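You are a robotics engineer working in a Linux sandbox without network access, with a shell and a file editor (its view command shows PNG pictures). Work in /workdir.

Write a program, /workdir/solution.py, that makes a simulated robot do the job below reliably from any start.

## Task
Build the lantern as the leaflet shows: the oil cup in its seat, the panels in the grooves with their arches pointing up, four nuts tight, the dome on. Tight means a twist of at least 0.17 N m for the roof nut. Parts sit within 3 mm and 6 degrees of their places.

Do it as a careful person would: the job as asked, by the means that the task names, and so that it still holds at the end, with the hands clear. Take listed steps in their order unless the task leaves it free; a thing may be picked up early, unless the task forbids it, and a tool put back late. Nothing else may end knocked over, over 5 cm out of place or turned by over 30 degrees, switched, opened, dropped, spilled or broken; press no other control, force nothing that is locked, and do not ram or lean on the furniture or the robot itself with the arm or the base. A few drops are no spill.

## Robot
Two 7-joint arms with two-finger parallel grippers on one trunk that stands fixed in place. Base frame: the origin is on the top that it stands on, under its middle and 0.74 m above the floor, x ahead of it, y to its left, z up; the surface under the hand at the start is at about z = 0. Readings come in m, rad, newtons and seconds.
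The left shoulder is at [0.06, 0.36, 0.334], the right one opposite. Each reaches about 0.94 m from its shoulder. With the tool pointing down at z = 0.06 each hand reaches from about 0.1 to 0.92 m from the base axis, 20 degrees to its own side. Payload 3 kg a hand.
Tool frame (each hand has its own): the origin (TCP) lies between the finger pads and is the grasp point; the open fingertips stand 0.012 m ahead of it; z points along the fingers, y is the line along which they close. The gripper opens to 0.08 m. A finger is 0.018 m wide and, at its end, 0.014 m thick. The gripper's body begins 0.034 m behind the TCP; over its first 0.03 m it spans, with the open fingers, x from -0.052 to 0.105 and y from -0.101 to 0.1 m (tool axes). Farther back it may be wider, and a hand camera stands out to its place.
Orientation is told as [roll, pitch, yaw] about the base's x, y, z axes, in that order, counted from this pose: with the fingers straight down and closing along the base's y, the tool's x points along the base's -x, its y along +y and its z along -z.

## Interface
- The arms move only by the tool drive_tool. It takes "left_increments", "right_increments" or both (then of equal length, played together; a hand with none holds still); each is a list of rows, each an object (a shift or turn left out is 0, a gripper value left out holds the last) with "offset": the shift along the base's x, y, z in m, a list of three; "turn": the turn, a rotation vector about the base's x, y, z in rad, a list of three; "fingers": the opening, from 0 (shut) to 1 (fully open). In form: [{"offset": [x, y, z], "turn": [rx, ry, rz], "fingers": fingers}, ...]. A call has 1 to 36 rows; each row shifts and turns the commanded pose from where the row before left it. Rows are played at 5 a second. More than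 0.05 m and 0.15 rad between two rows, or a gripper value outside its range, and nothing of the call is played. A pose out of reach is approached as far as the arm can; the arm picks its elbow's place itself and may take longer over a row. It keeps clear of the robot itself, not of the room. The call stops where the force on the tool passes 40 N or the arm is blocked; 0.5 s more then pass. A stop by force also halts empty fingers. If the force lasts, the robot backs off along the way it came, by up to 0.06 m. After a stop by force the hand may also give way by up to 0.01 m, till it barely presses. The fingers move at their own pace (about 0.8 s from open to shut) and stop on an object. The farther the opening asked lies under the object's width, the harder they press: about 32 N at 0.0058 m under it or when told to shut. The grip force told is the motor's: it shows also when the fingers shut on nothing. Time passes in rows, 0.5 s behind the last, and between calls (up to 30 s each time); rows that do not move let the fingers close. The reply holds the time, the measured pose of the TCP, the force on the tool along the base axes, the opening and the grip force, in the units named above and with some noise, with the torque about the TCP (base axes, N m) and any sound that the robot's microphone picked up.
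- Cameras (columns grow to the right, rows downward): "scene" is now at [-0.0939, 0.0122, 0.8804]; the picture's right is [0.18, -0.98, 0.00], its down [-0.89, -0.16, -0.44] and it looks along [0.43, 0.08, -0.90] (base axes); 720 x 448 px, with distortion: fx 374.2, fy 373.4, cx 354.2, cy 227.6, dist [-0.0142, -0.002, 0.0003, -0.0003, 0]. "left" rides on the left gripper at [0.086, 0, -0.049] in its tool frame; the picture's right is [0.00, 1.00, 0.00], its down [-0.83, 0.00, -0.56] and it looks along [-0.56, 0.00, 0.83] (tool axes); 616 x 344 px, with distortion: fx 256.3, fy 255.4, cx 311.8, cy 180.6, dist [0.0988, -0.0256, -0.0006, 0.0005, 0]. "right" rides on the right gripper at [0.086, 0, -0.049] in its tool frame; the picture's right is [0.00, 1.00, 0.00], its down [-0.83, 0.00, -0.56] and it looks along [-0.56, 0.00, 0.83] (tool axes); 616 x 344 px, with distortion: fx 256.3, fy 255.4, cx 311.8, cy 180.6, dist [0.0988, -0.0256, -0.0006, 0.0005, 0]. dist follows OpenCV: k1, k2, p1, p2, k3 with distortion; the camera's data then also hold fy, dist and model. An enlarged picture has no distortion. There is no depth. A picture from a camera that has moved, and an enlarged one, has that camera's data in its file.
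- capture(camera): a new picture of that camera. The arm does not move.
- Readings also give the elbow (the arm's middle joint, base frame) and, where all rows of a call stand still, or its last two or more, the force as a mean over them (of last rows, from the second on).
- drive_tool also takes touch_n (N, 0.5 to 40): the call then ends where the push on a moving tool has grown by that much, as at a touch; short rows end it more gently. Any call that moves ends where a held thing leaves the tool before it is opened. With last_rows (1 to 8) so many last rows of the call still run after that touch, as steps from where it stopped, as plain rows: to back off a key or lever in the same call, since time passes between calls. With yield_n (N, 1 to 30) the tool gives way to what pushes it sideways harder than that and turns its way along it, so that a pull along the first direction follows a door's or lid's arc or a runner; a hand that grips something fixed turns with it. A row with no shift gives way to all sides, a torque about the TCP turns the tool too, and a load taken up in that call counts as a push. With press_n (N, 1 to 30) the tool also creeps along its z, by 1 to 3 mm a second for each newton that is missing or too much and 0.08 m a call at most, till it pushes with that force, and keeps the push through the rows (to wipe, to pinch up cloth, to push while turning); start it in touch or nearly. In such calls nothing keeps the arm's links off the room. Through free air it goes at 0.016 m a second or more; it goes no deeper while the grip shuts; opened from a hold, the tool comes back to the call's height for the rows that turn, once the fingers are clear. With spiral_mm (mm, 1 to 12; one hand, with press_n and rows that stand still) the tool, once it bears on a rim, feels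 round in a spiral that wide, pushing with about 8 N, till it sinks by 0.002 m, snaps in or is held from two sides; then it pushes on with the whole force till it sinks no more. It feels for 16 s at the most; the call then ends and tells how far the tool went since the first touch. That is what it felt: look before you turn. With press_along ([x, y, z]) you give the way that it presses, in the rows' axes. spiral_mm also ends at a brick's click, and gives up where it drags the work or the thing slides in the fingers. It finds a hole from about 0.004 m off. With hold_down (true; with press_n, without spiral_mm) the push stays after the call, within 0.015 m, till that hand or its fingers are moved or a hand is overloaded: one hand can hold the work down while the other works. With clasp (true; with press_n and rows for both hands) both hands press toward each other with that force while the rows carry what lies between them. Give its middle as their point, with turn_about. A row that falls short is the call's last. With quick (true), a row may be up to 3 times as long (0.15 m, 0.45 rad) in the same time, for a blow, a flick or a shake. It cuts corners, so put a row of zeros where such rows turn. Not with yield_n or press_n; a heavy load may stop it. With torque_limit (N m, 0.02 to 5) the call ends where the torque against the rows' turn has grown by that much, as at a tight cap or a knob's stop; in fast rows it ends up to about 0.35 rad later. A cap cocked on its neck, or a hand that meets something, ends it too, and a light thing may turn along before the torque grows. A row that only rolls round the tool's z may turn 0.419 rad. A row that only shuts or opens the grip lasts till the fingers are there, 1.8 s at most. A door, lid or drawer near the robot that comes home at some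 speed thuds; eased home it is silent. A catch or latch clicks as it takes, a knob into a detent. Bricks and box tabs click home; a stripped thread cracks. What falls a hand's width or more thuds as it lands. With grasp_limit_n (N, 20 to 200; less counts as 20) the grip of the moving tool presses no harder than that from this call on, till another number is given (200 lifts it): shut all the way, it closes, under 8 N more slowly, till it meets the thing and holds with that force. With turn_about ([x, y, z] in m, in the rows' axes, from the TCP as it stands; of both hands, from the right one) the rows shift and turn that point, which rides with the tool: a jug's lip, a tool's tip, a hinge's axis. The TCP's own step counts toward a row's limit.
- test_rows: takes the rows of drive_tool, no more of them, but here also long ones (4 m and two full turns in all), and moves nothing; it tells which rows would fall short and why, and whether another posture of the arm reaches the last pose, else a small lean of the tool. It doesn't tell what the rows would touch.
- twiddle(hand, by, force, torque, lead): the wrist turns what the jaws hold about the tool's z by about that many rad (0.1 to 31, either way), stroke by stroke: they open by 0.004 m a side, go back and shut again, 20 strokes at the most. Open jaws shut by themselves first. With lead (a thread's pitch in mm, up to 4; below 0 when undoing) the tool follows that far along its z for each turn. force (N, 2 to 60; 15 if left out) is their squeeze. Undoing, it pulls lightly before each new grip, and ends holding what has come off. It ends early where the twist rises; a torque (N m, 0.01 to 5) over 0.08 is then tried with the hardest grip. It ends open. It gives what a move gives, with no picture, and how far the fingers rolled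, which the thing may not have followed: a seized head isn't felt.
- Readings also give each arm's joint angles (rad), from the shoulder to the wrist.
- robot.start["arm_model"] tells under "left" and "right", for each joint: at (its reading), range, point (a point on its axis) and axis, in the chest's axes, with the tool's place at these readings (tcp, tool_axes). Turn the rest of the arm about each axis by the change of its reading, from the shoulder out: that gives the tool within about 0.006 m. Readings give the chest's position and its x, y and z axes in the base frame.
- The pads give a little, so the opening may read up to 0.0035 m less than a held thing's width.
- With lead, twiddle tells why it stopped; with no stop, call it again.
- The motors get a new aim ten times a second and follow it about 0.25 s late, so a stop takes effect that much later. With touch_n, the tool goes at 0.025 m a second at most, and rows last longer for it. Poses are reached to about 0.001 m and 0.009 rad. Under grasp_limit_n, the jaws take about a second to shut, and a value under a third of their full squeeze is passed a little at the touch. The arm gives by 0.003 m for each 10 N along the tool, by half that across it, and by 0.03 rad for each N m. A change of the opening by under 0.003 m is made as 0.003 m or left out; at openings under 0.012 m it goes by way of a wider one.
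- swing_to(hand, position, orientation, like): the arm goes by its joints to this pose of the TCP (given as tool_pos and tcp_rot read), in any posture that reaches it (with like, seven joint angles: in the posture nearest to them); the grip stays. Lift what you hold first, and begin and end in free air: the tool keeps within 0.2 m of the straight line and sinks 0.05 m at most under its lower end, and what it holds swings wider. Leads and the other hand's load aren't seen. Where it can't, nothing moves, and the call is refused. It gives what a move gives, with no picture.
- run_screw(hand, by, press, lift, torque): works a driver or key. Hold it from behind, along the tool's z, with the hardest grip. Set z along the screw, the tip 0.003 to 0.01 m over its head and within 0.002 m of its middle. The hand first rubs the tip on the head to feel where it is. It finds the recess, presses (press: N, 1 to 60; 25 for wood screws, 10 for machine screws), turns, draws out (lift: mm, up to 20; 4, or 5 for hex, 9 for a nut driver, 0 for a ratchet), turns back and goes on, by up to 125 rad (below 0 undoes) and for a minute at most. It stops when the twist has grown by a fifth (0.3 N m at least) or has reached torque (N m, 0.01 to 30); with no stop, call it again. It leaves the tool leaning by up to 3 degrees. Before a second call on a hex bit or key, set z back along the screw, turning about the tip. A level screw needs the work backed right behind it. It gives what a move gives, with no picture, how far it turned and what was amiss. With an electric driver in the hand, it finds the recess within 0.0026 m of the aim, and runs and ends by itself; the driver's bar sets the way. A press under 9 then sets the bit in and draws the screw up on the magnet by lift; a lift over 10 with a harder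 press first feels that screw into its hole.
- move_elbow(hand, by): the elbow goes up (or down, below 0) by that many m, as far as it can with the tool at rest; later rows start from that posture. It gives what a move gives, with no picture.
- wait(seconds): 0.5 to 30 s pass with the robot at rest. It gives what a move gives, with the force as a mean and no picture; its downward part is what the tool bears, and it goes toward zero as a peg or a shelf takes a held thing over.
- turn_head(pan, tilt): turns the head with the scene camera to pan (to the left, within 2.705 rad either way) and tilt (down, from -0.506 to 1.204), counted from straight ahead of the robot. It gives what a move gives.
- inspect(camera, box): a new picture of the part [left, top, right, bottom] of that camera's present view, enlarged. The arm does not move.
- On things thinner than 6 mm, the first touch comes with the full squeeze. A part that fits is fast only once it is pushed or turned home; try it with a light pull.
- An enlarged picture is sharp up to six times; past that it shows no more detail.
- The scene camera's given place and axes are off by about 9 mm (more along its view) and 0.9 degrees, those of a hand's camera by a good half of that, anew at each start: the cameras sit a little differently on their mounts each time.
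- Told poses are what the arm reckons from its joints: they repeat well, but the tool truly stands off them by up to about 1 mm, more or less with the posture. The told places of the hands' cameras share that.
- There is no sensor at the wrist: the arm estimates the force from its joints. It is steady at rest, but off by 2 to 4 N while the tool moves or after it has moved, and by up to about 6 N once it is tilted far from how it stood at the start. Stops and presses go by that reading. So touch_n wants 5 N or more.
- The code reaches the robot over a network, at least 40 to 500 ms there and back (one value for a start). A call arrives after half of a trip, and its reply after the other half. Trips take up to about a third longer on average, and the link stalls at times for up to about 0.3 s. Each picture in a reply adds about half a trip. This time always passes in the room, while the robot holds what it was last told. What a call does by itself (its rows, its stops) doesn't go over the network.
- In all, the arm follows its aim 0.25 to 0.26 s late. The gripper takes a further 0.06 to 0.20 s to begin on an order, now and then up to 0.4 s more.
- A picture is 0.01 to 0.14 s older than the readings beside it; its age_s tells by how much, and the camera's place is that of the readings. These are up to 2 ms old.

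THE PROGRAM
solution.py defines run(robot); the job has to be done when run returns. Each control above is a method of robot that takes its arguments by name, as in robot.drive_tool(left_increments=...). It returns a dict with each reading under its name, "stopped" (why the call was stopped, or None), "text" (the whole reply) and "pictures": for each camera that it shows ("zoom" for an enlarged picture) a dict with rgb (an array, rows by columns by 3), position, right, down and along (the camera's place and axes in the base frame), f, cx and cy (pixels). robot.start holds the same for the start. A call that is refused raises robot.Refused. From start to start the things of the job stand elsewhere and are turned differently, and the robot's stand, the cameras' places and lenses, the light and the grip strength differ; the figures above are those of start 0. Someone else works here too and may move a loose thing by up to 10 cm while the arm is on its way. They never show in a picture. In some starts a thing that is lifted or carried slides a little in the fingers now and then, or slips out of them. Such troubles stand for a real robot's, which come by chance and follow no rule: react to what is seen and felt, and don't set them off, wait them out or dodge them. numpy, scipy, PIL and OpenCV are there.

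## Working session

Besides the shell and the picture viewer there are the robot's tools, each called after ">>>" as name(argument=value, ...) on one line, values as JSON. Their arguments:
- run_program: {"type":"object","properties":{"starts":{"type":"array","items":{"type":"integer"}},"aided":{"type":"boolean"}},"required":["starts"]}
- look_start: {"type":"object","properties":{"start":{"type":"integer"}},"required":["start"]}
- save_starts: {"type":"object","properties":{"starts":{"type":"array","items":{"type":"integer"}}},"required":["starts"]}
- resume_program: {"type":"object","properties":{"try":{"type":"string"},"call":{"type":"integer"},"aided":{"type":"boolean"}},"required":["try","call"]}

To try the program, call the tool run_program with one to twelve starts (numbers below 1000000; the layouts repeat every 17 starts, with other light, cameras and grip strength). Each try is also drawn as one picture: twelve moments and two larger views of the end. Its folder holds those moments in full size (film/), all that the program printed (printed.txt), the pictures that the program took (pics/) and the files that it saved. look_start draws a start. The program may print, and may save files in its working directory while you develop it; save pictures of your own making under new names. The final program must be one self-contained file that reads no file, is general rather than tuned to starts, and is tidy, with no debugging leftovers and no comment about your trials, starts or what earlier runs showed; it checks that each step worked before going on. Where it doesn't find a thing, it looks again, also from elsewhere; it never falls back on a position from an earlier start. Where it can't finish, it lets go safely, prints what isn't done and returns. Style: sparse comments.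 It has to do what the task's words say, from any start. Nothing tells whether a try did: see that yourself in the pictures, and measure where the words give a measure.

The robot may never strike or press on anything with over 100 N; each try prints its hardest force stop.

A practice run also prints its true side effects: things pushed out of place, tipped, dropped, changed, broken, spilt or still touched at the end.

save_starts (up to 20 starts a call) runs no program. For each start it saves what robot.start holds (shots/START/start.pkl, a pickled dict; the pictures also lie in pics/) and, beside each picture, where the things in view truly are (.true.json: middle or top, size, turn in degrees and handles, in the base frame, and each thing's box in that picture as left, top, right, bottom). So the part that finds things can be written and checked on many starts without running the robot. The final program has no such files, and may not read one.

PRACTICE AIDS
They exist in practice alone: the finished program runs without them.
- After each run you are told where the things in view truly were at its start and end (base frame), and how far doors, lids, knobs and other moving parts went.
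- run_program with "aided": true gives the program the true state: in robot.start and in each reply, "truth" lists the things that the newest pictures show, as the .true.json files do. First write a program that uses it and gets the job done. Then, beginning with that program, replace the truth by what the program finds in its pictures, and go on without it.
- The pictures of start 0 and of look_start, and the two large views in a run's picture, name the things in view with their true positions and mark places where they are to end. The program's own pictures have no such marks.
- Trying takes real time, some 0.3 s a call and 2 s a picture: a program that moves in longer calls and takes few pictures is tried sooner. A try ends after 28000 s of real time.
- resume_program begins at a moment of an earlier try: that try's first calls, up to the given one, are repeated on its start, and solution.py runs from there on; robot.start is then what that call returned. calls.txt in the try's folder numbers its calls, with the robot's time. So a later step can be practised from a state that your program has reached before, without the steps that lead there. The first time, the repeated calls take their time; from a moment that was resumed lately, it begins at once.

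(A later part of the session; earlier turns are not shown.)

View /workdir/v/ends.png

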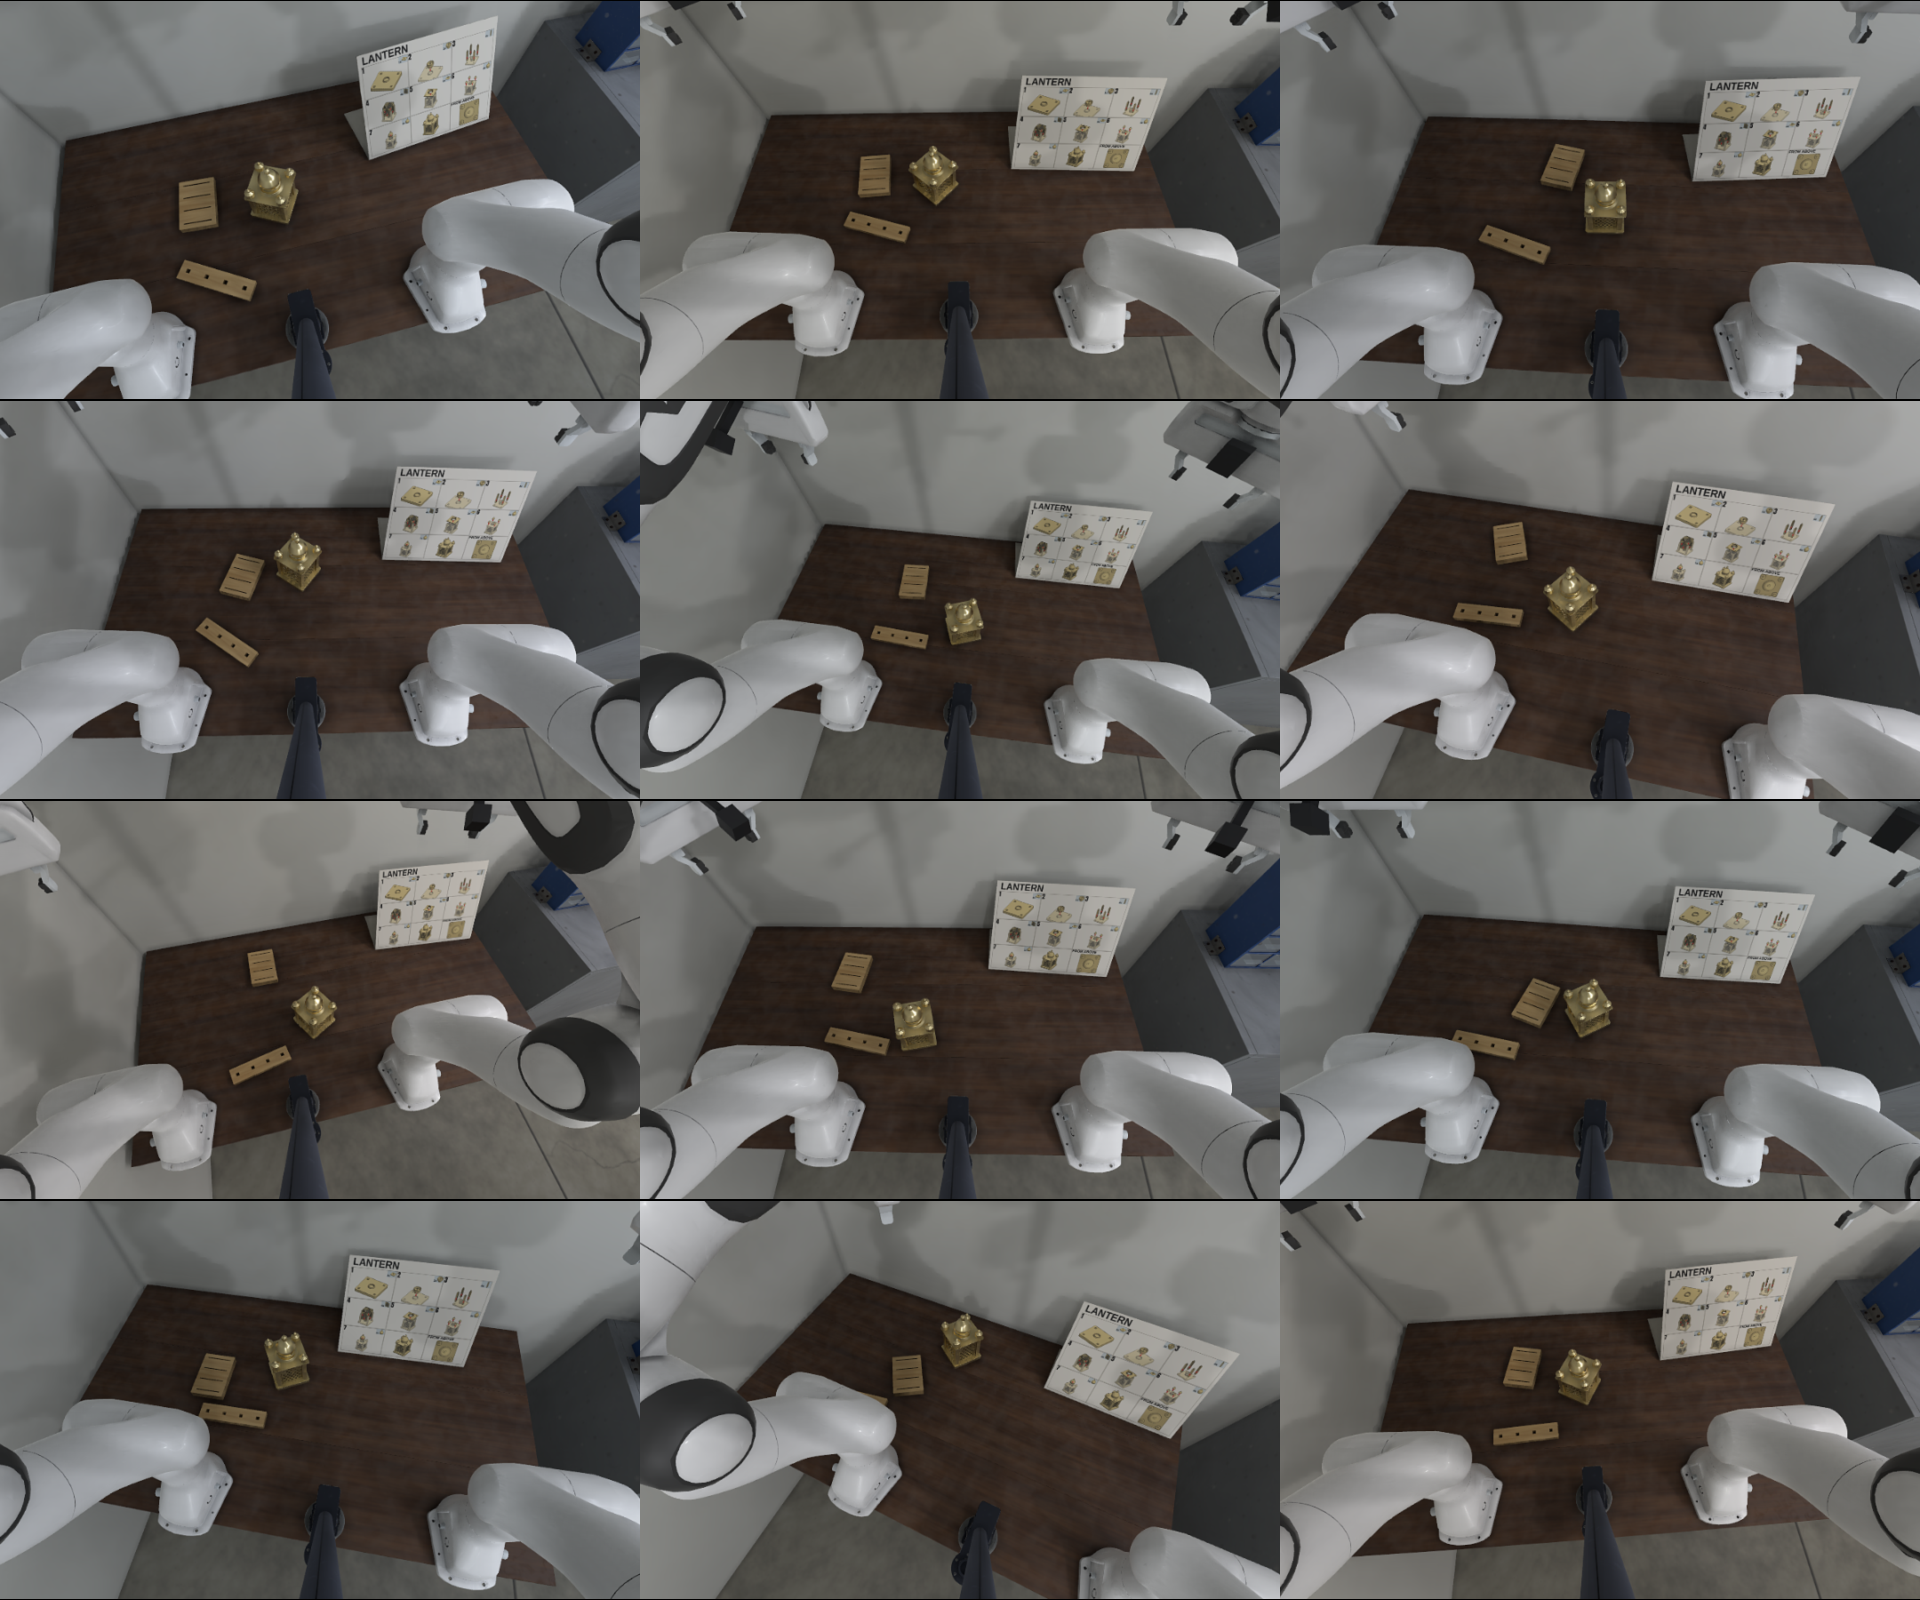

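```bash
cd /workdir && cat src/g_job.py
```

```text
# ---------------------------------------------------------------- the job

EASY = 2.5
# How high over its seat a part first meets the lantern.
ENTRY = {'cup': 0.005, 'post': 0.011, 'panel': 0.092, 'roof': 0.012, 'nut': 0.009, 'dome': 0.007}
# How far over its seat it may be let go.
HOME = {'cup': 0.003, 'post': 0.005, 'panel': 0.02, 'roof': 0.005, 'nut': 0.0076, 'dome': 0.004}
# Where a panel that meets the top of a post tries again, along and across its grooves.
NUDGES = MM * np.array([(0, 0), (0, 1.2), (0, -1.2), (3, 0), (-3, 0), (0, 2.4), (0, -2.4)])


class Job(Handler):
    def __init__(self, robot):
        super().__init__(robot)
        self.racks = [Thing('post rack'), Thing('panel rack')]
        self.parts = [Thing('cup'), *self.racks[0].load, *self.racks[1].load, Thing('roof'),
                      *[Thing('nut') for _ in range(4)], Thing('dome')]
        self.done, self.slack, self.leaning, self.panels_checked = set(), set(), set(), False

    def mounted(self, kind):
        return [part for part in self.base.load if part.kind == kind]

    def settled(self, part):
        doubted = part in self.slack | self.leaning or part.kind == 'post' and part in self.unsure
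        if doubted or part.holder is not self.base:
            return False
        ways, angles = gap(part.place, np.array(PLACES[part.kind]))
        return np.any(np.all(np.abs(ways) < [0.007, 0.007, 0.003], 1) & (norm(angles, axis=1) < 0.5))

    # ------------------------------------------------------------ making ready

    def rehearse(self, site, rated, ignored=()):
        """Thinks the build through with the base at a site; tells the sum of the costs that rated gives the parts."""
        saved, missing = [(thing, thing.holder, thing.place) for thing in [self.base, *self.parts]], self.cell.missing
        self.cell.missing = [*missing, *ignored]
        self.base.attach(None, site)
        total = 0.
        for part in self.parts:
            if part.holder is not self.base and np.isfinite(total):
                places, *goal = self.vacancies(part)
                plan = rated(part, *goal)
                total += plan.cost
                part.attach(self.base, places[plan.seat])
        for thing, holder, place in saved:
            thing.attach(holder, place)
        self.cell.missing = missing
        return total

    def effort(self, part, seats, sweep):
        """What a part costs at its best seat; a loose one could be moved first, so its own place doesn't count."""
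        pinch = MOUNTING[part.kind][0]
        if part.holder in self.racks:
            return self.choose(part, MOUNTING[part.kind][:-1], seats, sweep)
        grasps = pinch.poses[::24 if part.kind in ROUND else 1]
        costs = np.min([self.placings(arm, part, pinch, grasps, seats, sweep)[0] for arm in self.cell.arms], (0, 1))
        return Plan(costs.min(), costs.argmin())

    def pull(self, way):
        """The cheapest plan to pull the base this way by its ring, and the loose parts that lie in its track."""
        base, loose, best = self.base, self.loose(), Plan()
        track = placed(np.array([shift(*way * part) @ base.pose for part in np.linspace(0, 1, 15)]), filling(base))
        room = distance(track, self.cell.boxes([base, *loose]) + self.cell.columns).min(1)
        tools = shift(*base.pose[:3, 3]) @ spin(z=heading(way) + np.pi / 2) @ RING.poses
        paths = np.stack([shift(*way * part + [0, 0, up * RING.hover]) @ tools
                          for part, up in ((1, 1), (1, 0), (0.5, 0), (0, 0), (0, 1))], 1)
        for arm in self.cell.arms if room.min() > min(room[0] - 0.002, 0.02) else ():
            costs, postures = arm.rate(paths, RING.opening, [base, *loose])
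            costs += 1.2 * tilt_of(tools)
            if costs.min() < best.cost:
                best = Plan(costs.min(), 0, arm, RING, inv(base.pose) @ tools[costs.argmin()], postures[costs.argmin()])
        return best, [part for part in loose if distance(track, part.boxes()).min() < 0.02
                      or best.arm and distance(placed(paths[:, 1:4], hand_balls(0.04)), part.boxes()).min() < 0.02]

    def site_base(self):
        """Pulls the base toward the middle of the table if there is no room to work where it stands."""
        base, options = self.base, []
        if np.isfinite(self.rehearse(base.pose, self.effort, self.loose())):
            return
        inward = heading(MIDDLE - base.pose[:2, 3])
        for length, angle in product((0.07, 0.13, 0.2, 0.28), (-60, -30, 0, 30, 60)):
            way = length * spin(z=inward + angle * DEG)[:3, 0]
            plan, blockers = self.pull(way)
            if plan.arm and (length < 0.2 or len(options) < 3):
                cost = self.rehearse(shift(*way) @ base.pose, self.effort, self.loose())
                print('site', way, cost, plan.cost, len(blockers))  # dev
                if np.isfinite(cost):
                    options.append((cost + plan.cost + 3 * len(blockers) + 10 * length, way, plan, blockers))
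        for _, way, plan, blockers in sorted(options, key=lambda option: option[0]):
            self.reserved = [(shift(*way * part) @ base.pose, LANTERN) for part in np.linspace(0, 1, 6)]
            if all(self.make_room(part) for part in blockers):
                self.drag(plan, way)
                break
        self.reserved = []

    def drag(self, plan, way):
        arm, base = plan.arm, self.base
        self.approach(base, plan)
        self.reach(base, plan)
        arm.grip(RING.width)
        arm.go(shift(*way) @ arm.pose, step=0.008)
        arm.pinch = RING
        self.release(arm, base, None, shift(*way) @ base.pose)
        self.locate(arm, arm.look(cloud([base]), 0.02), base, 0.014)

    def prepare(self, part):
        """Stands a nut up, and moves a part that the lantern would hem in; False if no hand gets at it yet."""
        def rated(other, *goal):
            return self.choose(part, MOUNTING[part.kind], *goal) if other is part else Plan(0)

        return upright(part) and self.rehearse(self.base.pose, rated) < EASY or self.make_room(part) and upright(part)

    def make_ready(self):
        self.persist(self.site_base)
        waiting = [part for part in self.loose() if part.kind != 'cup']
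        for _ in range(3):
            waiting = [part for part in waiting if not self.persist(self.prepare, part)]

    # ------------------------------------------------------------ mounting

    def guides(self, part, place):
        """The mounted parts that a part goes into or onto."""
        if part.kind in ('nut', 'dome'):
            return self.mounted('roof')
        posts = sorted(self.mounted('post'), key=lambda post: norm((post.place - place)[:2, 3]))
        return posts[:{'panel': 2, 'roof': 4}.get(part.kind, 0)]

    def seat(self, part, place):
        """Where a part belongs, going by its guides."""
        pose, guides = self.base.pose @ place, self.guides(part, place)
        if part.kind == 'panel':
            a, b = (min(apply(post.pose, GROOVE_TOPS), key=lambda top: norm(top - pose[:3, 3])) for post in guides)
            return shift(*(a + b)[:2] / 2, pose[2, 3]) @ spin(z=heading((b - a) * np.sign((b - a) @ pose[:3, 0])))
        if part.kind == 'roof':
            pose[:2, 3] = np.mean([(post.pose @ shift(z=0.115))[:2, 3] for post in guides], 0)
        elif guides:
            roof = guides[0]
            pose = roof.pose @ inv(min(PLACES['roof'], key=lambda ideal: norm(ideal - roof.place))) @ place
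        return pose

    def sight(self, arm, part, place):
        """Measures the held part and its seat, first in a wide picture, then in a close one."""
        view = arm.look(cloud(self.base.family() + [part]))
        self.measure_held(arm, view, part)
        self.locate(arm, view, self.base, 0.006)
        seat, points = self.seat(part, place), cloud([part])
        points = points[points[:, 2] < points[:, 2].min() + 0.05]
        view = arm.look(np.vstack([points, seat[:3, 3] + [0, 0, ENTRY[part.kind]]]), 0.025)
        self.measure_held(arm, view, part, SLIDES[:1])
        if not self.mounted('roof'):
            view.fit(self.base, seat, [0.002, 0.002, 0, 0, 0, 0.005], self.cell.known())
        if part.kind != 'roof':
            for guide in self.guides(part, place):
                self.refine(view, guide)

    def twist(self, arm, nut, angle, **options):
        arm.drive([{'turn': [0, 0, angle / 12]}] * 12, turn_about=gap(arm.pose, nut.pose)[0].tolist(), **options)

    def feel(self, arm):
        arm.drive([{}] * 3, press_n=8, press_along=[0, 0, -1], spiral_mm=4)

    def insert(self, arm, part, place):
        """Lowers the held part into its seat, or starts a nut on its stud; on a rim it feels for the way in."""
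        short = arm.pinch.short
        entry = ENTRY[part.kind] - short

        def aim(height, x=0., y=0.):
            return self.seat(part, place) @ shift(x, y, short + height) @ inv(part.place)

        def left():
            return gap(aim(0), arm.pose)[0][2]

        view = arm.look(cloud(self.base.family() + [part]))
        self.measure_held(arm, view, part)
        self.locate(arm, view, self.base, 0.012)
        arm.go(aim(entry + 0.03), step=0.03)
        for _ in range(3):
            arm.go(aim(entry + 0.012), step=0.004, touch=10)
            self.sight(arm, part, place)
            for height in (0.008, 0.005, 0.002):
                if arm.go(aim(entry + height), touch=10):
                    break
            if part.kind == 'nut':
                arm.go(aim(0.004), step=0.002, touch=6)
                self.twist(arm, part, -2 * STROKE, press_n=5, press_along=[0, 0, -1])
            elif part.kind == 'panel':
                for x, y in NUDGES:
                    if x or y:
                        arm.go(aim(left() + 0.003, x, y))
                    if not arm.go(aim(entry - 0.008, x, y), step=0.002, touch=6):
                        arm.go(aim(0, x, y), step=0.005, touch=8)
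                        break
                    print('nudge', x, y, left())  # dev
            elif arm.go(aim(-0.004), step=0.002, touch=6) and left() > HOME[part.kind] - 0.0005:
                print(part.kind, 'left', (gap(aim(0), arm.pose)[0] / MM).round(1), arm.reading('contact_force'))  # dev
                self.feel(arm)
                print(part.kind, 'felt', (gap(aim(0), arm.pose)[0] / MM).round(1), arm.reading('contact_force'))  # dev
            print(part.kind, 'left', (gap(aim(0), arm.pose)[0] / MM).round(1), arm.reading('contact_force'))  # dev
            self.check_hold(arm, part)
            if left() < HOME[part.kind]:
                return
            if part.kind == 'nut':
                self.twist(arm, part, 2 * STROKE)
            if not self.withdraw(arm, entry + 0.012 - left()):
                return
        if part.kind == 'roof':
            self.doubt_posts()
        raise Trouble(f'the {part.kind} does not go into its place')

    def withdraw(self, arm, height):
        """Lifts a hand; False if what it holds is fast."""
        arm.rise(0.002)
        return not arm.rise(max(height - 0.002, 0.002), step=0.003, touch=12)

    def screw(self, arm, nut, place):
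        """Runs a nut that has just been started down in quick strokes, then twists it till the wrist feels it tight."""
        end = shift(*nut.pose[:2, 3], place[2, 3] + 0.0195) @ spin(z=heading(-arm.pose[:3, 0])) @ FINGERS_DOWN
        forth = [{'fingers': 0}] + [{'turn': [0, 0, -STROKE / 2]}] * 4
        back = [{'fingers': 0.39}] + [{'turn': [0, 0, STROKE / 2]}] * 4
        started = nut.holder is arm
        arm.grip(0.031)
        nut.attach(self.base, place)
        self.slack.add(nut)
        arm.go(end)
        for _ in range(6 * started):
            if arm.drive((back + forth) * 3) or arm.opening < 0.02:
                break
        # A weak grip slips before the higher twist is reached.
        if self.tighten(arm, end, 0.19, 24) and (self.tighten(arm, end, 0.27, 3) or self.tighten(arm, end, 0.19, 2)):
            self.slack.remove(nut)

    def tighten(self, arm, end, torque, rounds):
        for _ in range(rounds):
            arm.grip(0.031)
            arm.go(end @ spin(z=-2 * STROKE))
            reply = self.cell.call('twiddle', hand=arm.name, by=2 * STROKE, lead=1, torque=torque, force=40)
            stopped = reply['stopped']
            print('twiddle', stopped)  # dev
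            if stopped and ('twist' in stopped or 'nothing' in stopped):
                return 'twist' in stopped
        return False

    def corner_plan(self, part, pinch):
        """The cheapest plan to reach down to a mounted post or nut with room to turn the hand both ways."""
        seats, plans = [(part.pose @ yaw, 0) for yaw in turns(24)], []
        for arm in self.cell.arms:
            costs, postures = self.placings(arm, part, pinch, pinch.poses[:1], seats, STROKE)
            plans.append(Plan(costs.min(), 0, arm, pinch, pinch.poses[costs.argmin()], postures[0, costs.argmin()]))
        plan = min(plans, key=lambda plan: plan.cost)
        if np.isinf(plan.cost):
            raise Trouble(f'no hand reaches the {part.kind} on the lantern')
        return plan

    def return_to(self, nut):
        """Brings an open hand down round a nut that is on its stud, and tells which hand that is."""
        plan = self.corner_plan(nut, MOUNTING['nut'][0])
        self.approach(nut, plan)
        self.reach(nut, plan)
        plan.arm.pinch = plan.pinch
        plan.arm.go(plan.arm.pose @ spin(z=STROKE))
        return plan.arm

    def plumb(self, post):
        """The pose of a mounted post if it stood straight."""
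        places = [place @ turn for place in PLACES['post'] for turn in SPINS['post']]
        return self.base.pose @ min(places, key=lambda place: norm(place - post.place))

    def stance(self, views, post):
        """How well the views show a mounted post, and whether it leans so far that it will not right itself."""
        before, seat, found = post.pose, self.plumb(post), [(0, False)]
        for view in views:
            supports = []
            for play in (0.015, 0.1):
                post.move(seat)
                supports.append(view.fit(post, seat, [0.001, 0.001, 0, play, play, 0.07], self.cell.known()))
            far = post.pose[2, 2] < np.cos(2 * DEG)
            found.append((max(supports), far and supports[1] > max(supports[0] + 0.1, 0.55)))
        post.move(before)
        print('stance', np.round(found[1:], 2).tolist())  # dev
        return np.max(found, 0)

    def check_posts(self, views):
        """Notes mounted posts that have been knocked askew or out; one that is hard to see gets a second look."""
        for post in [] if self.mounted('roof') else self.mounted('post'):
            support, leans = self.stance(views, post)
            gone = 0 < support < 0.45 and post not in self.unsure
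            if gone:
                support, leans = self.stance(self.cell.look_round(post.pose[:3, 3]), post)
                gone = support < 0.5
            if leans or gone:
                self.doubt_posts()
            if gone:
                self.mislay(post)

    def doubt_posts(self):
        self.leaning = set(self.mounted('post'))
        self.done -= self.leaning
        self.panels_checked = False

    def straighten(self, post):
        """Sets a post upright by closing the fingers on its stud from two sides, once no stray panel wedges it."""
        for panel in self.loose():
            if panel.kind == 'panel' and upright(panel) and norm(gap(post.pose, panel.pose)[0]) < 0.06:
                return self.mount(panel)
        post.move(self.plumb(post))
        plan = self.corner_plan(post, BY_STUD)
        arm = plan.arm
        self.hover(post, plan)
        self.reach(post, plan)
        for angle in (-45, 45, -45):
            arm.go(post.pose @ plan.grasp @ spin(z=angle * DEG))
            arm.grip(0)
            caught = abs(arm.opening - BY_STUD.width) < 0.002
            arm.grip(BY_STUD.opening)
        arm.rise(0.06, step=0.02)
        if not caught:
            self.lose(post, 'the fingers did not close well on the stud')
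        self.leaning.remove(post)

    def check_panels(self):
        """Looks at the panels from several sides while they can still be put right."""
        supports = {panel: [] for panel in self.mounted('panel')}
        for view in self.cell.look_round(self.base.pose[:3, 3]):
            view.fit(self.base, self.base.pose, [0.006, 0.006, 0, 0, 0, 0.07], self.cell.known())
            for panel in supports:
                before = panel.pose
                if abs(apply(inv(before), view.pose[:3, 3])[1]) > 0.03:
                    supports[panel].append(self.refine(view, panel))
                    panel.move(before)
        print('panels', [np.round(s, 2) for s in supports.values()])  # dev
        self.panels_checked = True
        for panel in supports:
            if max(supports[panel], default=1) < 0.6:
                self.done.remove(panel)
                self.mislay(panel)

    def verify(self, arm, part):
        """Looks whether a part that was let go sits in its place, or has stuck on its way down."""
        view = arm.look(cloud(self.base.family()), 0.015)
        self.locate(arm, view, self.base, 0.012)
        seat = part.pose
        tried = [(self.refine(view, part), part.pose)]
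        for height in np.arange(0.007, 0.01 + arm.pinch.short, 0.008):
            part.move(shift(z=height) @ seat)
            tried.append((view.fit(part, seat, [0.0003, 0.0003, 0.004, 0, 0, 0], self.cell.known()) - 0.1, part.pose))
        support, pose = max(tried, key=lambda entry: entry[0])
        part.move(pose)
        self.check_posts([view])
        if support < (0.55 if part.kind == 'panel' else 0.3):
            self.lose(part, f'the {part.kind} is not seen in its place')

    def mount(self, part):
        """One step toward having a part in its place."""
        places, seats, sweep = self.vacancies(part)
        self.panels_checked &= part.kind != 'panel'
        if part.kind == 'nut' and part.holder is self.base:
            arm, place = self.return_to(part), min(places, key=lambda place: norm((place - part.place)[:3, 3]))
        else:
            if not self.hand_of(part):
                plan = self.choose(part, MOUNTING[part.kind], seats, sweep)
                if not plan.arm:
                    return self.free(part)
                self.approach(part, plan)
                if self.settled(part):
                    return
                self.take(part, plan)
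            arm = part.holder
            place = places[self.carry(arm, part, seats, sweep)]
            self.insert(arm, part, place @ spin(z=sweep))
        if part.kind == 'nut':
            self.screw(arm, part, place)
        self.release(arm, part, self.base, inv(self.base.pose) @ self.seat(part, place))
        self.verify(arm, part)

    def free(self, part):
        """Moves a part that no hand can mount from where it is, or else what is in its way."""
        if not (self.make_room(part) or self.clear_round(part) or not part.holder and self.rake(part)):
            raise Trouble(f'no hand can bring the {part.kind} to its place')

    # ------------------------------------------------------------ putting things right

    def berths(self, part):
        """Holders and places that a part may have come to sit in."""
        berths = [(rack, slot) for rack in self.racks if RACKED[rack.kind][0] == part.kind
                  for slot in vacant(RACKED[rack.kind][1], rack, part)]
        if all(other.holder is self.base or other.kind == part.kind for other in self.parts[:self.parts.index(part)]):
            places = {(*place[:2, 3].round(3),): place for place in self.vacancies(part)[0][::-1]}
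            berths += [(self.base, place) for place in places.values()]
        return berths

    def review(self, views):
        """Corrects the places of the things that these views show, in case they were knocked."""
        for thing, view in product(self.cell.standing(), views):
            if thing.holder is None and view.shows(view.project(cloud(thing.family()))).mean() > 0.7:
                before, turn = thing.pose, 0.15 * (not upright(thing) or thing.kind not in ROUND)
                still = view.fit(thing, before, [0.001, 0.001, 0, 0, 0, 0], self.cell.known())
                axes = shift(*cloud([thing]).mean(0))
                if view.fit(thing, axes, [0.014, 0.014, 0, 0, 0, turn], self.cell.known()) < max(still + 0.1, 0.4):
                    thing.move(before)

    def dock(self, part):
        """Gives a part to the holder that it is seen to sit in; False if there is none."""
        flips = MARKS[part.kind][1] if part.kind in MARKS else [SAME]
        panes = [box for panel in self.mounted('panel') for box in panel.boxes()]
        for (holder, place), flip in product(self.berths(part), flips):
            seat, racked = holder.pose @ place, holder in self.racks
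            poses = [part.pose @ flip @ turn for turn in SPINS[part.kind]]
            pose = max(poses, key=lambda pose: pose[:3, 0] @ seat[:3, 0])
            way, turn = gap(SAME, inv(seat) @ pose)
            proud = np.clip(way[2], 0, 0.007) * (part.kind == 'nut')
            play = 0.005 if racked else [0.009, 0.003, 0.005] if part.kind == 'panel' else 0.003
            if norm((way - [0, 0, proud]) / play) < 1 and norm(turn) < (0.33 if racked else 0.14):
                self.cell.things.remove(part)
                part.attach(holder, inv(holder.pose) @ pose if racked else shift(z=proud) @ place)
                if part.kind == 'nut':
                    self.slack.add(part)
                # A post that holds a panel has its grooves the right way round.
                if part.kind == 'post' and distance(seat[:3, 3] + [0, 0, 0.05], panes) < 0.006:
                    self.unsure.discard(part)
                # The jolt that has tipped one post in its rack may have tipped them all.
                if part.kind == 'post' and racked and norm(turn[:2]) > 0.08:
                    for other in set(holder.load) - self.unsure:
                        self.mislay(other)
                return True
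        return False

    def seek(self, part):
        """Finds a part that has fallen or has been moved."""
        cell, best = self.cell, (0.45, None, None)
        for spot in cell.clues(part):
            views = cell.look_round(spot)
            if not views:
                continue
            self.review(views)
            self.check_posts(views)
            search = Search(views, part, cell.known())
            seats = [holder.pose @ place for holder, place in self.berths(part)]
            seats = [seat for seat in seats if norm(seat[:2, 3] - spot[:2]) < 0.1]
            poses = [(shift(z=up) @ seat, 0.001, 1.3) for seat in seats for up in (0, 0.006)[:1 + (part.kind == 'nut')]]
            poses += [(search.likeliest(seat @ LEANS), 0.002, 1.2) for seat in seats if part.kind in MARKS]
            twins = [apply(other.pose, search.middle) for other in cell.known() if other.kind == part.kind]
            for pose, play, trust in poses + [(pose, 0.002, 1) for pose in search.candidates(spot, cell.boxes())]:
                merit = trust * search.merit(pose, play)
                if merit > best[0] and all(norm(apply(part.pose, search.middle) - twin) > 0.012 for twin in twins):
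                    best = merit, part.pose, search
            if best[0] > 0.65:
                break
        _, pose, search = best
        if search is None:
            raise Trouble(f'the {part.kind} is nowhere to be seen')
        part.move(pose)
        points = apply(pose, search.points + search.middle)
        sunk = height(points, cell.boxes()) - points[:, 2]
        cell.missing.remove(part)
        if not self.dock(part):
            if part.kind in MARKS:
                turn_right_way(search.views, part, cell.known())
            rest = resting(part)
            part.move(shift(z=sunk[sunk < 0.006].max(initial=0)) @ part.pose if rest is None else rest)

    def lift_clear(self, arm):
        """Raises a hand with its part, or without it if that is gone or fast."""
        low = arm.pose[2, 3] < 0.2
        for thing in list(arm.load):
            arm.grip(0)
            if arm.opening < 0.001 or low and not self.withdraw(arm, 0.02):
                self.mislay(thing)
        if not arm.load and arm.reading('grasp_force') > 5:
            arm.grip(arm.opening + 0.008)
        if low:
            arm.rise(min(0.1, 0.22 - arm.pose[2, 3]), step=0.02)
        if not arm.load:
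            arm.grip(0.08)

    def recover(self, keep):
        """Lifts the hands clear, puts down what they should not keep, and finds what is missing."""
        cell = self.cell
        for arm in cell.arms:
            self.lift_clear(arm)
            arm.patience -= 1
            for thing in list(arm.load):
                if thing is not keep or arm.patience < 0 or not self.holds(arm):
                    self.put_away(arm, thing)
        if not set(cell.missing) <= set(self.parts):
            cell.find()
        while cell.missing:
            if cell.missing[0] not in self.parts:
                raise Trouble(f'the {cell.missing[0].kind} is nowhere to be seen')
            self.seek(cell.missing[0])

    def persist(self, action, *arguments):
        """Tries an action till it meets no trouble, putting things right in between."""
        for attempt in range(12):
            try:
                if attempt or self.cell.missing:
                    self.recover(self.due() if action == self.advance else None)
                return action(*arguments)
            except Trouble as trouble:
                print('trouble:', trouble)
        raise Trouble('too many troubles in one step')

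    def due(self):
        """The first part, in the leaflet's order, that is not done."""
        return next((part for part in self.parts if part not in self.done), None)

    def advance(self):
        part = self.due()
        if self.settled(part):
            self.done.add(part)
        elif part in self.leaning and part.holder is self.base:
            self.straighten(part)
        elif part.kind == 'roof' and not self.panels_checked:
            self.check_panels()
        else:
            self.mount(part)

    def build(self):
        steps = dict.fromkeys(self.parts, 0)
        while self.due():
            steps[self.due()] += 1
            if steps[self.due()] > 14:
                raise Trouble(f'the {self.due().kind} could not be mounted')
            self.persist(self.advance)

    def leave(self):
        """Puts down what the hands hold and takes them away."""
        self.cell.missing = []
        for arm in self.cell.arms:
            try:
                self.lift_clear(arm)
                for thing in list(arm.load):
                    self.put_away(arm, thing)
                arm.park()
            except Trouble as trouble:
                print(f'the {arm.name} hand stays where it is:', trouble)


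def run(robot):
    job = Job(robot)
    try:
        job.cell.survey([job.base, *job.racks, *[part for part in job.parts if not part.holder]])
        job.make_ready()
        job.build()
    except Trouble as trouble:
        print('not finished:', trouble)
    job.leave()
    for part in job.parts:
        if not job.settled(part):
            loose = part.kind == 'nut' and part.holder is job.base
            print(f'not done: a {part.kind} is not', 'tight' if loose else 'in its place')
```

```bash
cd /workdir && sed -n 1,330p src/f_job.py
```

```text
# ---------------------------------------------------------------- handling

STEEPEST = 58 * DEG
STROKE = 0.835
MIDDLE = np.array([0.38, 0])
FROM_ABOVE = 0, -12, 12, -24, 24, -36, 36, 46, 55
FROM_BESIDE = [sign * lean for lean in (44, 62, 78, 93, 108, 124, 138) for sign in (1, -1)]
EDGEWAYS = [spin(z=90 * DEG), spin(z=-90 * DEG)]
# How far a part may have slid down or aside between the pads, and how much better it then has to fit.
SLIDES = (0, 0, 0), (0.003, 0, 0.055), (0.011, 0, 0.12), (0.019, 0, 0.12), (0, 0.003, 0.08)
Plan = namedtuple('Plan', 'cost seat arm pinch grasp posture', defaults=[np.inf, 0] + [None] * 4)


class Pinch:
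    """A way to take a part, in mm and degrees.

    The pads close at a height over its foot, with the tool leaning from its axis and drawn back; the hand
    lifts it by hover, and has to let go when it is still short of its seat.
    """

    def __init__(self, height, width, opening, hover, leans, spins=turns(24), back=0, short=0, thin=False):
        self.width, self.opening, self.thin = width * MM, opening * MM, thin
        self.hover, self.back, self.short = hover * MM, back * MM, short * MM
        self.clearance, self.bite = (0.3 * MM, -0.5 * MM) if thin else (2.5 * MM, 4 * MM)
        self.poses = np.array([yaw @ shift(z=up * MM) @ spin(y=lean * DEG) @ FINGERS_DOWN @ shift(z=-self.back)
                               for up, lean in np.broadcast(height, leans) for yaw in spins])
        self.tips = MM * np.array([(x, side * y, 12) for x in (-9, 9) for side in (-1, 1)
                                   for y in (width / 2, opening / 2 + 12)])

    def grasps(self, pose, boxes):
        """Tool poses in the part's frame, raised till the fingertips clear what is under them, and their costs."""
        tools = pose @ self.poses
        tips = placed(tools, self.tips)
        lift = np.maximum(height(tips, boxes) + self.clearance - tips[..., 2], 0).max(1)
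        depth = np.abs(tools[:, 2, :3]) @ [0.009, 0, 0.012 - self.back]
        tools[:, 2, 3] += lift
        fair = (tilt_of(tools) < STEEPEST) & (lift < depth - self.bite)
        return inv(pose) @ tools[fair], (1.2 * tilt_of(tools) + 5 * np.abs(tools[:, 2, 1]))[fair]

    def descents(self, goals, sweep=0.):
        """Key poses of the way down to each goal, from the goal up."""
        twists = [goals @ spin(z=angle) for angle in (-sweep, sweep) if sweep]
        return np.stack(twists + [shift(z=self.hover * part) @ goals for part in (0, 0.25, 0.6, 1)], 1)


# The pinches that a part can be mounted with, and further ones to move it with.
# A panel slides the last of its way by itself: held down there, it would lever the posts over.
MOUNTING = {'cup': [Pinch(25, 39.5, 60, 80, FROM_ABOVE), Pinch(19, 38, 56, 80, FROM_BESIDE)],
            'post': [Pinch(91, 14, 28, 135, FROM_ABOVE, turns(4)), Pinch(91, 14, 28, 90, (44, -44, 54, -54), turns(4))],
            'panel': [Pinch(83, 2, 20, 105, (0, -12, 12, -24, 24, -36, 36, 48), turns(2), short=35),
                      Pinch(72, 74, 80, 90, (44, -44, 54, -54), EDGEWAYS, short=51, thin=True)],
            'roof': [Pinch((20.5, 22, 22, 23, 23, 23), 54, 74, 80, (0, -12, 12, -24, 24, 36))],
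            'nut': [Pinch(16.5, 25, 40, 70, [0])],
            'dome': [Pinch(66, 15, 36, 70, FROM_ABOVE), Pinch(23, 57, 76, 80, FROM_BESIDE)]}
MOVING = {**MOUNTING,
          'post': MOUNTING['post'] + [Pinch(at, 14, 26, 70, FROM_BESIDE[2:-2], turns(4)) for at in (57, 25, 91)],
          'panel': [Pinch(at, 74, 80, 70, (48, -48, 62, -62, 118, -118, 132, -132), EDGEWAYS, thin=True)
                    for at in (45, 18, 74)],
          'nut': [Pinch(16.5, 25, 40, 70, FROM_ABOVE), Pinch(14.5, 25, 38, 70, FROM_BESIDE, back=6)]}
ANYHOW = Pinch(0, 0, 48, 60, FROM_ABOVE)
SHUT = Pinch(0, 0, 0, 70, (0, -20, 20, -40, 40),
             [yaw @ spin(x=roll * DEG) for yaw in turns(24) for roll in (0, -20, 20)], back=12)
BY_STUD = Pinch(121, 6, 40, 70, [0])
RING = Pinch((26.2, 27.8, 27.8), 31, 44, 70, (0, -12, 12), [SAME, spin(z=np.pi)])


class Handler:
    """Takes parts, carries them and puts them on the table."""

    def __init__(self, robot):
        self.cell, self.base = Cell(robot), Thing('base')
        self.reserved, self.laid = [], None
        self.unsure, self.parted = set(), set()

    def hand_of(self, thing):
        return thing.holder if thing.holder in self.cell.arms else None

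    def loose(self):
        return [thing for thing in self.cell.standing() if thing.holder is None and thing.kind in MOVING]

    def vacancies(self, part):
        """The places on the base that are left for a part, as seats, and how far the hand turns there.

        A post that no hand brings in the right way round may go in otherwise and be turned afterwards.
        """
        spins = SPINS['post'] if part.kind == 'post' and part.holder is not self.base else [SAME]
        options = [(place @ turn, 3 * bool(k)) for k, turn in enumerate(spins)
                   for place in vacant(PLACES[part.kind], self.base, part)]
        return ([place for place, _ in options], [(self.base.pose @ place, cost) for place, cost in options],
                STROKE * (part.kind == 'nut'))

    def placings(self, arm, thing, pinch, grasps, seats, sweep=0.):
        """Cost and hovering posture for each grasp at each seat."""
        goals = np.array([shift(z=pinch.short * seat[2, 2]) @ seat @ grasp for grasp in grasps for seat, _ in seats])
        _, first, index = np.unique(goals.reshape(-1, 16).round(4) + 0., axis=0, return_index=True, return_inverse=True)
        goals, index = goals[first], index.ravel()
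        outward = goals[:, :2, 3] - self.base.pose[:2, 3]
        facing = np.sum(unit(goals[:, :2, 0]) * unit(outward), 1)
        fair = np.abs(facing) > 0.97 if sweep else tilt_of(goals) < STEEPEST
        costs, postures = np.full(len(goals), np.inf), np.zeros((len(goals), 7))
        costs[fair], postures[fair] = arm.rate(pinch.descents(goals[fair], sweep), pinch.opening, [thing])
        costs += 1.2 * tilt_of(goals) + 0.2 * (abs(norm(outward, axis=1) - 0.05) < 0.03) * (1 - facing)
        return (costs[index].reshape(len(grasps), -1) + [cost for _, cost in seats],
                postures[index].reshape(len(grasps), -1, 7))

    def blind(self, arm, thing, tools):
        """Whether something stands between the camera and a thing when the hand is just over these poses."""
        eyes = (shift(z=0.03) @ tools @ arm.eye)[:, :3, 3]
        sight = np.linspace(eyes, cloud([thing]).mean(0), 30)[:-5]
        return distance(sight, self.cell.boxes((thing.holder or thing).family())).min(0) < 0.003

    def choose(self, thing, pinches, seats, sweep=0., limit=np.inf):
        """The cheapest plan to take a thing to one of the seats."""
        best, boxes = Plan(limit), self.cell.boxes([thing])
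        for rank, pinch in enumerate(pinches):
            origin = shift(*cloud([thing]).mean(0)) if pinch is ANYHOW else thing.pose
            grasps, extra = pinch.grasps(origin, boxes)
            grasps, extra = inv(thing.pose) @ origin @ grasps, extra + 0.5 * rank
            fair = tilt_of(np.array([seat for seat, _ in seats])[:, None] @ grasps).min(0) < STEEPEST
            for arm in self.cell.arms:
                chosen = np.flatnonzero(fair & (extra < best.cost))
                costs, postures = arm.rate(pinch.descents(thing.pose @ grasps[chosen]), pinch.opening, [thing])
                costs += extra[chosen] + 0.2 * (np.abs(arm.joints - REST)[:6].max() < 0.1)
                costs += 1.5 * self.blind(arm, thing, thing.pose @ grasps[chosen])
                cheap = [k for k in np.argsort(costs) if costs[k] < best.cost][:max(5, 300 // len(seats))]
                if cheap:
                    later = self.placings(arm, thing, pinch, grasps[chosen[cheap]], seats, sweep)[0]
                    costs = costs[cheap, None] + later
                    if costs.min() < best.cost:
                        k, seat = np.unravel_index(costs.argmin(), costs.shape)
                        best = Plan(costs.min(), seat, arm, pinch, grasps[chosen[cheap[k]]], postures[cheap[k]])
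        return best

    def free_spots(self, thing, count):
        """Roomy places in the middle part of the table, each with a cost."""
        cell = self.cell
        spots = np.stack(np.meshgrid(np.arange(0.22, cell.far - 0.12, 0.02), np.arange(-0.44, 0.45, 0.02), 0), -1)
        spots = spots.reshape(-1, 3)
        boxes = cell.boxes(thing.family()) + self.reserved
        boxes.append((self.base.pose, LANTERN))
        points = apply(LYING[thing.kind] if thing.kind in MARKS else SAME, thing.shape.points)
        room = distance(spots, boxes) - max(norm(points[:, :2], axis=1).max(), 0.018)
        tall = distance(spots + [0, 0, 0.09], [box for box in boxes if box[1][4] > 0.06])
        feet = distance(spots, cell.columns)
        costs = (20 * np.maximum(0.06 - room, 0) + 8 * np.maximum(0.17 - tall, 0) + 8 * np.maximum(0.25 - feet, 0)
                 + norm(spots[:, :2] - MIDDLE, axis=1) + 0.5 * norm(spots[:, :2] - thing.pose[:2, 3], axis=1))
        costs[(room < 0.008) | (spots[:, 1] < cell.right + 0.1)] = np.inf
        chosen = []
        while len(chosen) < count and np.isfinite(costs.min()):
            chosen.append((shift(*spots[costs.argmin()]), costs.min()))
            costs[norm(spots - chosen[-1][0][:3, 3], axis=1) < 0.07] = np.inf
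        if not chosen:
            raise Trouble('there is no free place on the table')
        return chosen

    def table_seats(self, thing, attitude, count=4):
        return [(spot @ yaw @ attitude, cost) for spot, cost in self.free_spots(thing, count) for yaw in turns(12)]

    def mislay(self, thing):
        thing.attach(None, thing.pose)
        for things in (self.cell.things, self.cell.missing):
            things += [thing] * (thing not in things)
        self.unsure.add(thing)
        self.laid = None

    def lose(self, thing, why):
        self.mislay(thing)
        raise Trouble(why)

    def locate(self, arm, view, thing, spread):
        """Measures a thing on the table, as far as the view shows it; if it has gone, it counts as missing."""
        points, before = cloud(thing.family()), thing.pose
        others = [other for other in self.cell.standing() if other not in thing.family()]
        if np.mean(view.shows(view.project(points)) & ~view.hidden(points, others)) < 0.2:
            return
        spins, rise = not (upright(thing) and thing.kind in ROUND), 0.002 * (not upright(thing))
        axes, tried = shift(*cloud([thing]).mean(0)), []
        for play in (0.002, spread):
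            thing.move(before)
            support = view.fit(thing, axes, [play, play, rise, 0, 0, spins * play * 12], self.cell.known())
            tried.append((support + 2 * play, thing.pose))
        support, pose = max(tried, key=lambda entry: entry[0])
        thing.move(shift(z=before[2, 3] - pose[2, 3]) @ pose)
        shown = view.outline(thing.family()) & ~view.outline(view.fingers + arm.load)
        table = view.masks()[1][shown].mean() if shown.any() else 1
        if support < 0.25 or table > (0.45 if thing.kind == 'panel' else 0.3):
            thing.move(before)
            arm.barred += [arm.pose] * (thing.kind in RACKED)
            self.lose(thing, f'the {thing.kind} is not where it was')

    def refine(self, view, thing):
        """Measures a part within the play that its holder leaves it."""
        lean = 0.02 if thing.holder is self.base else 0.1
        play = {'post': [0.001, 0.001, 0, 0.015, 0.015, 0.1], 'panel': [0.002, 0.001, 0, lean, 0.005, 0.02],
                'roof': [0.002, 0.002, 0, 0, 0, 0.02]}.get(thing.kind, [0.002, 0.002, 0, 0, 0, 0])
        return view.fit(thing, thing.pose, play, self.cell.known())

    def holds(self, arm):
        return abs(arm.opening - arm.width) < min(0.003, 0.6 * arm.width)

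    def check_hold(self, arm, thing):
        if not self.holds(arm):
            raise Trouble(f'the {thing.kind} has slipped in the fingers')

    def measure_held(self, arm, view, thing, slides=SLIDES):
        """Measures how a part lies between the pads; a slide is believed only if it fits clearly better."""
        self.check_hold(arm, thing)
        if thing.kind in MARKS:
            thing.attach(arm, squared(thing.place))
        before, known, tried = thing.pose, self.cell.known(), []
        play = [0.0002, 0.0006, 0, 0.008, 0.015, 0.01] if thing.kind in MARKS else [0.001, 0.0006, 0, 0.003, 0.003, 0]
        level = frame(arm.pose[:3, 3], [np.cross(arm.pose[:3, 1], [0, 0, 1]), arm.pose[:3, 1], [0, 0, 1]])
        swivel = 0.14 * (thing.kind == 'post' and thing in self.unsure or arm.pinch.thin)
        for drop, aside, doubt in slides:
            thing.move(shift(z=-drop) @ before)
            if thing.kind in ROUND:
                support = view.fit(thing, level, [0.0003 + aside, 0.0006, 0.004 * (not aside), 0, 0, 0], known)
            else:
                if doubt:
                    view.fit(thing, level, [aside, 0, 0.004 * (not aside), 0, swivel, 0], known)
                support = view.fit(thing, arm.pose, play, known)
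            # Most edges of a post or panel look the same after it has slid down.
            doubt /= 4 if drop and thing.kind in MARKS else 1
            tried.append((support - doubt - 4 * swivel * norm(gap(before, thing.pose)[1]), thing.pose))
        support, pose = max(tried, key=lambda entry: entry[0])
        thing.move(pose if support > 0.25 else before)
        if support <= 0.25:
            raise Trouble(f'the {thing.kind} cannot be made out in the fingers')

    def over(self, thing, goal):
        """The pose from which the open fingers come straight down round a thing."""
        way = unit([0, 0, 1] - goal[2, 1] * goal[:3, 1])
        return shift(*way * np.clip(cloud([thing])[:, 2].max() - goal[2, 3] + 0.022, 0.015, 0.06)) @ goal

    def hover(self, thing, plan):
        """Brings the open hand over a thing."""
        arm, root, planned = plan.arm, thing.holder or thing, thing.pose
        self.cell.other(arm).park()
        arm.travel(plan.posture)
        self.locate(arm, arm.look(cloud(root.family()), 0.02), root, 0.014)
        if norm(gap(planned, thing.pose)[0]) > 0.01:
            raise Trouble(f'the {thing.kind} stands off the place that was planned for')
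        arm.go(self.over(thing, thing.pose @ plan.grasp), opening=plan.pinch.opening)

    def approach(self, thing, plan):
        """Brings the open hand over a thing and measures it from close by."""
        arm, root = plan.arm, thing.holder or thing
        self.hover(thing, plan)
        view = arm.look(cloud([thing]))
        if root is thing:
            self.locate(arm, view, thing, 0.004)
            if thing.kind in MARKS and not upright(thing) and turn_right_way([view], thing, self.cell.known()):
                thing.move(lying(thing, LYING[thing.kind]))
                raise Trouble(f'the {thing.kind} lies the other way round than was planned for')
        elif self.refine(view, thing) < (0.3 if thing in self.unsure or root is self.base else 0.5):
            self.lose(thing, f'the {thing.kind} is not in its place in the {root.kind}')
        if thing.kind == 'post' and upright(thing):
            self.unsure.discard(thing)
            if find_grooves(view, thing):
                raise Trouble('the post has its grooves on other sides than was planned for')

    def reach(self, thing, plan):
        arm, goal = plan.arm, thing.pose @ plan.grasp
        arm.go(shift(*0.7 * gap(goal, self.over(thing, goal))[0]) @ goal)
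        deeper = 0.003 * plan.pinch.thin
        if arm.go(shift(z=-deeper) @ goal, step=0.004, touch=7) and gap(goal, arm.pose)[0][2] > 0.002:
            arm.barred.append(goal)
            raise Trouble(f'the hand met something on its way down to the {thing.kind}')

    def take(self, thing, plan):
        arm, pinch = plan.arm, plan.pinch
        self.reach(thing, plan)
        arm.grip(0)
        if arm.opening < 0.001 or pinch.width and abs(arm.opening - pinch.width) > 0.003:
            arm.grip(pinch.opening)
            arm.barred.append(arm.pose)
            raise Trouble(f'the fingers did not close well on the {thing.kind}')
        askew, socketed = gap(inv(plan.grasp), inv(arm.pose) @ thing.pose)[0], thing.holder and thing.kind in MARKS
        thing.attach(arm, shift(askew[0], 0, askew[2]) @ inv(plan.grasp))
        arm.pinch, arm.width, arm.patience = pinch, arm.opening, 3
        if socketed:
            # A part that leans in its socket would jam and take its holder along.
            pivot = shift(*(thing.pose @ shift(z=0.007))[:3, 3])
            arm.go(pivot @ spin(*np.cross(thing.pose[:3, 2], [0, 0, 1])) @ inv(pivot) @ arm.pose, step=0.003)
        arm.drive([{'offset': [0, 0, 0.002]}] * 2)
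        arm.rise(0.016, step=0.005)
        arm.rise(pinch.hover - 0.02, step=0.03)
        self.check_hold(arm, thing)

    def carry(self, arm, thing, seats, sweep=0.):
        """Brings the held thing over the best of the seats and tells which that is."""
        costs, postures = self.placings(arm, thing, arm.pinch, [inv(thing.place)], seats, sweep)
        if not np.isfinite(costs.min()):
            raise Trouble(f'the {thing.kind} cannot be brought to its place as it is held')
        arm.travel(postures[0, costs.argmin()])
        return int(costs.argmin())

    def release(self, arm, thing, holder, place):
        arm.grip(arm.pinch.opening)
        thing.attach(holder, place)
        arm.rise(0.03, step=0.01)
        arm.rise(0.04)

    def set_down(self, arm, thing, seats, rest=None):
        """Puts the held thing on the table. Without a rest pose that it comes to, it has to be looked for."""
        seat = seats[self.carry(arm, thing, seats)][0]
        arm.go(shift(z=0.03) @ seat @ inv(thing.place))
        if rest is not None:
            self.measure_held(arm, arm.look(cloud([thing]), 0.015), thing)
        arm.go(shift(z=-0.004) @ seat @ inv(thing.place), step=0.002, touch=5)
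        self.cell.things += [thing] * (thing not in self.cell.things)
        if rest is None:
            self.mislay(thing)
            self.release(arm, thing, None, thing.pose)
        else:
            self.release(arm, thing, None, levelled(thing.pose, rest))
            self.laid = None if upright(thing) else thing
            self.locate(arm, arm.look(cloud([thing]), 0.02), thing, 0.008)

    def put_away(self, arm, thing):
        """Puts a held thing on the table as it is, or with the hand straightened."""
        straight = spin(*unit(np.cross(arm.pose[:3, 2], [0, 0, -1])) * tilt_of(arm.pose))
        options = [(thing.pose, 0, 0), (straight @ thing.pose, 0.003, 1.5), (straight @ thing.pose, 0.015, 3)]
        seats = [(seat, cost + extra) for pose, up, extra in options
                 for seat, cost in self.table_seats(thing, shift(z=up) @ grounded(thing.kind, pose), 14)]
        self.set_down(arm, thing, seats)

    def shift_to(self, thing, pinches, seats, rest, limit):
```

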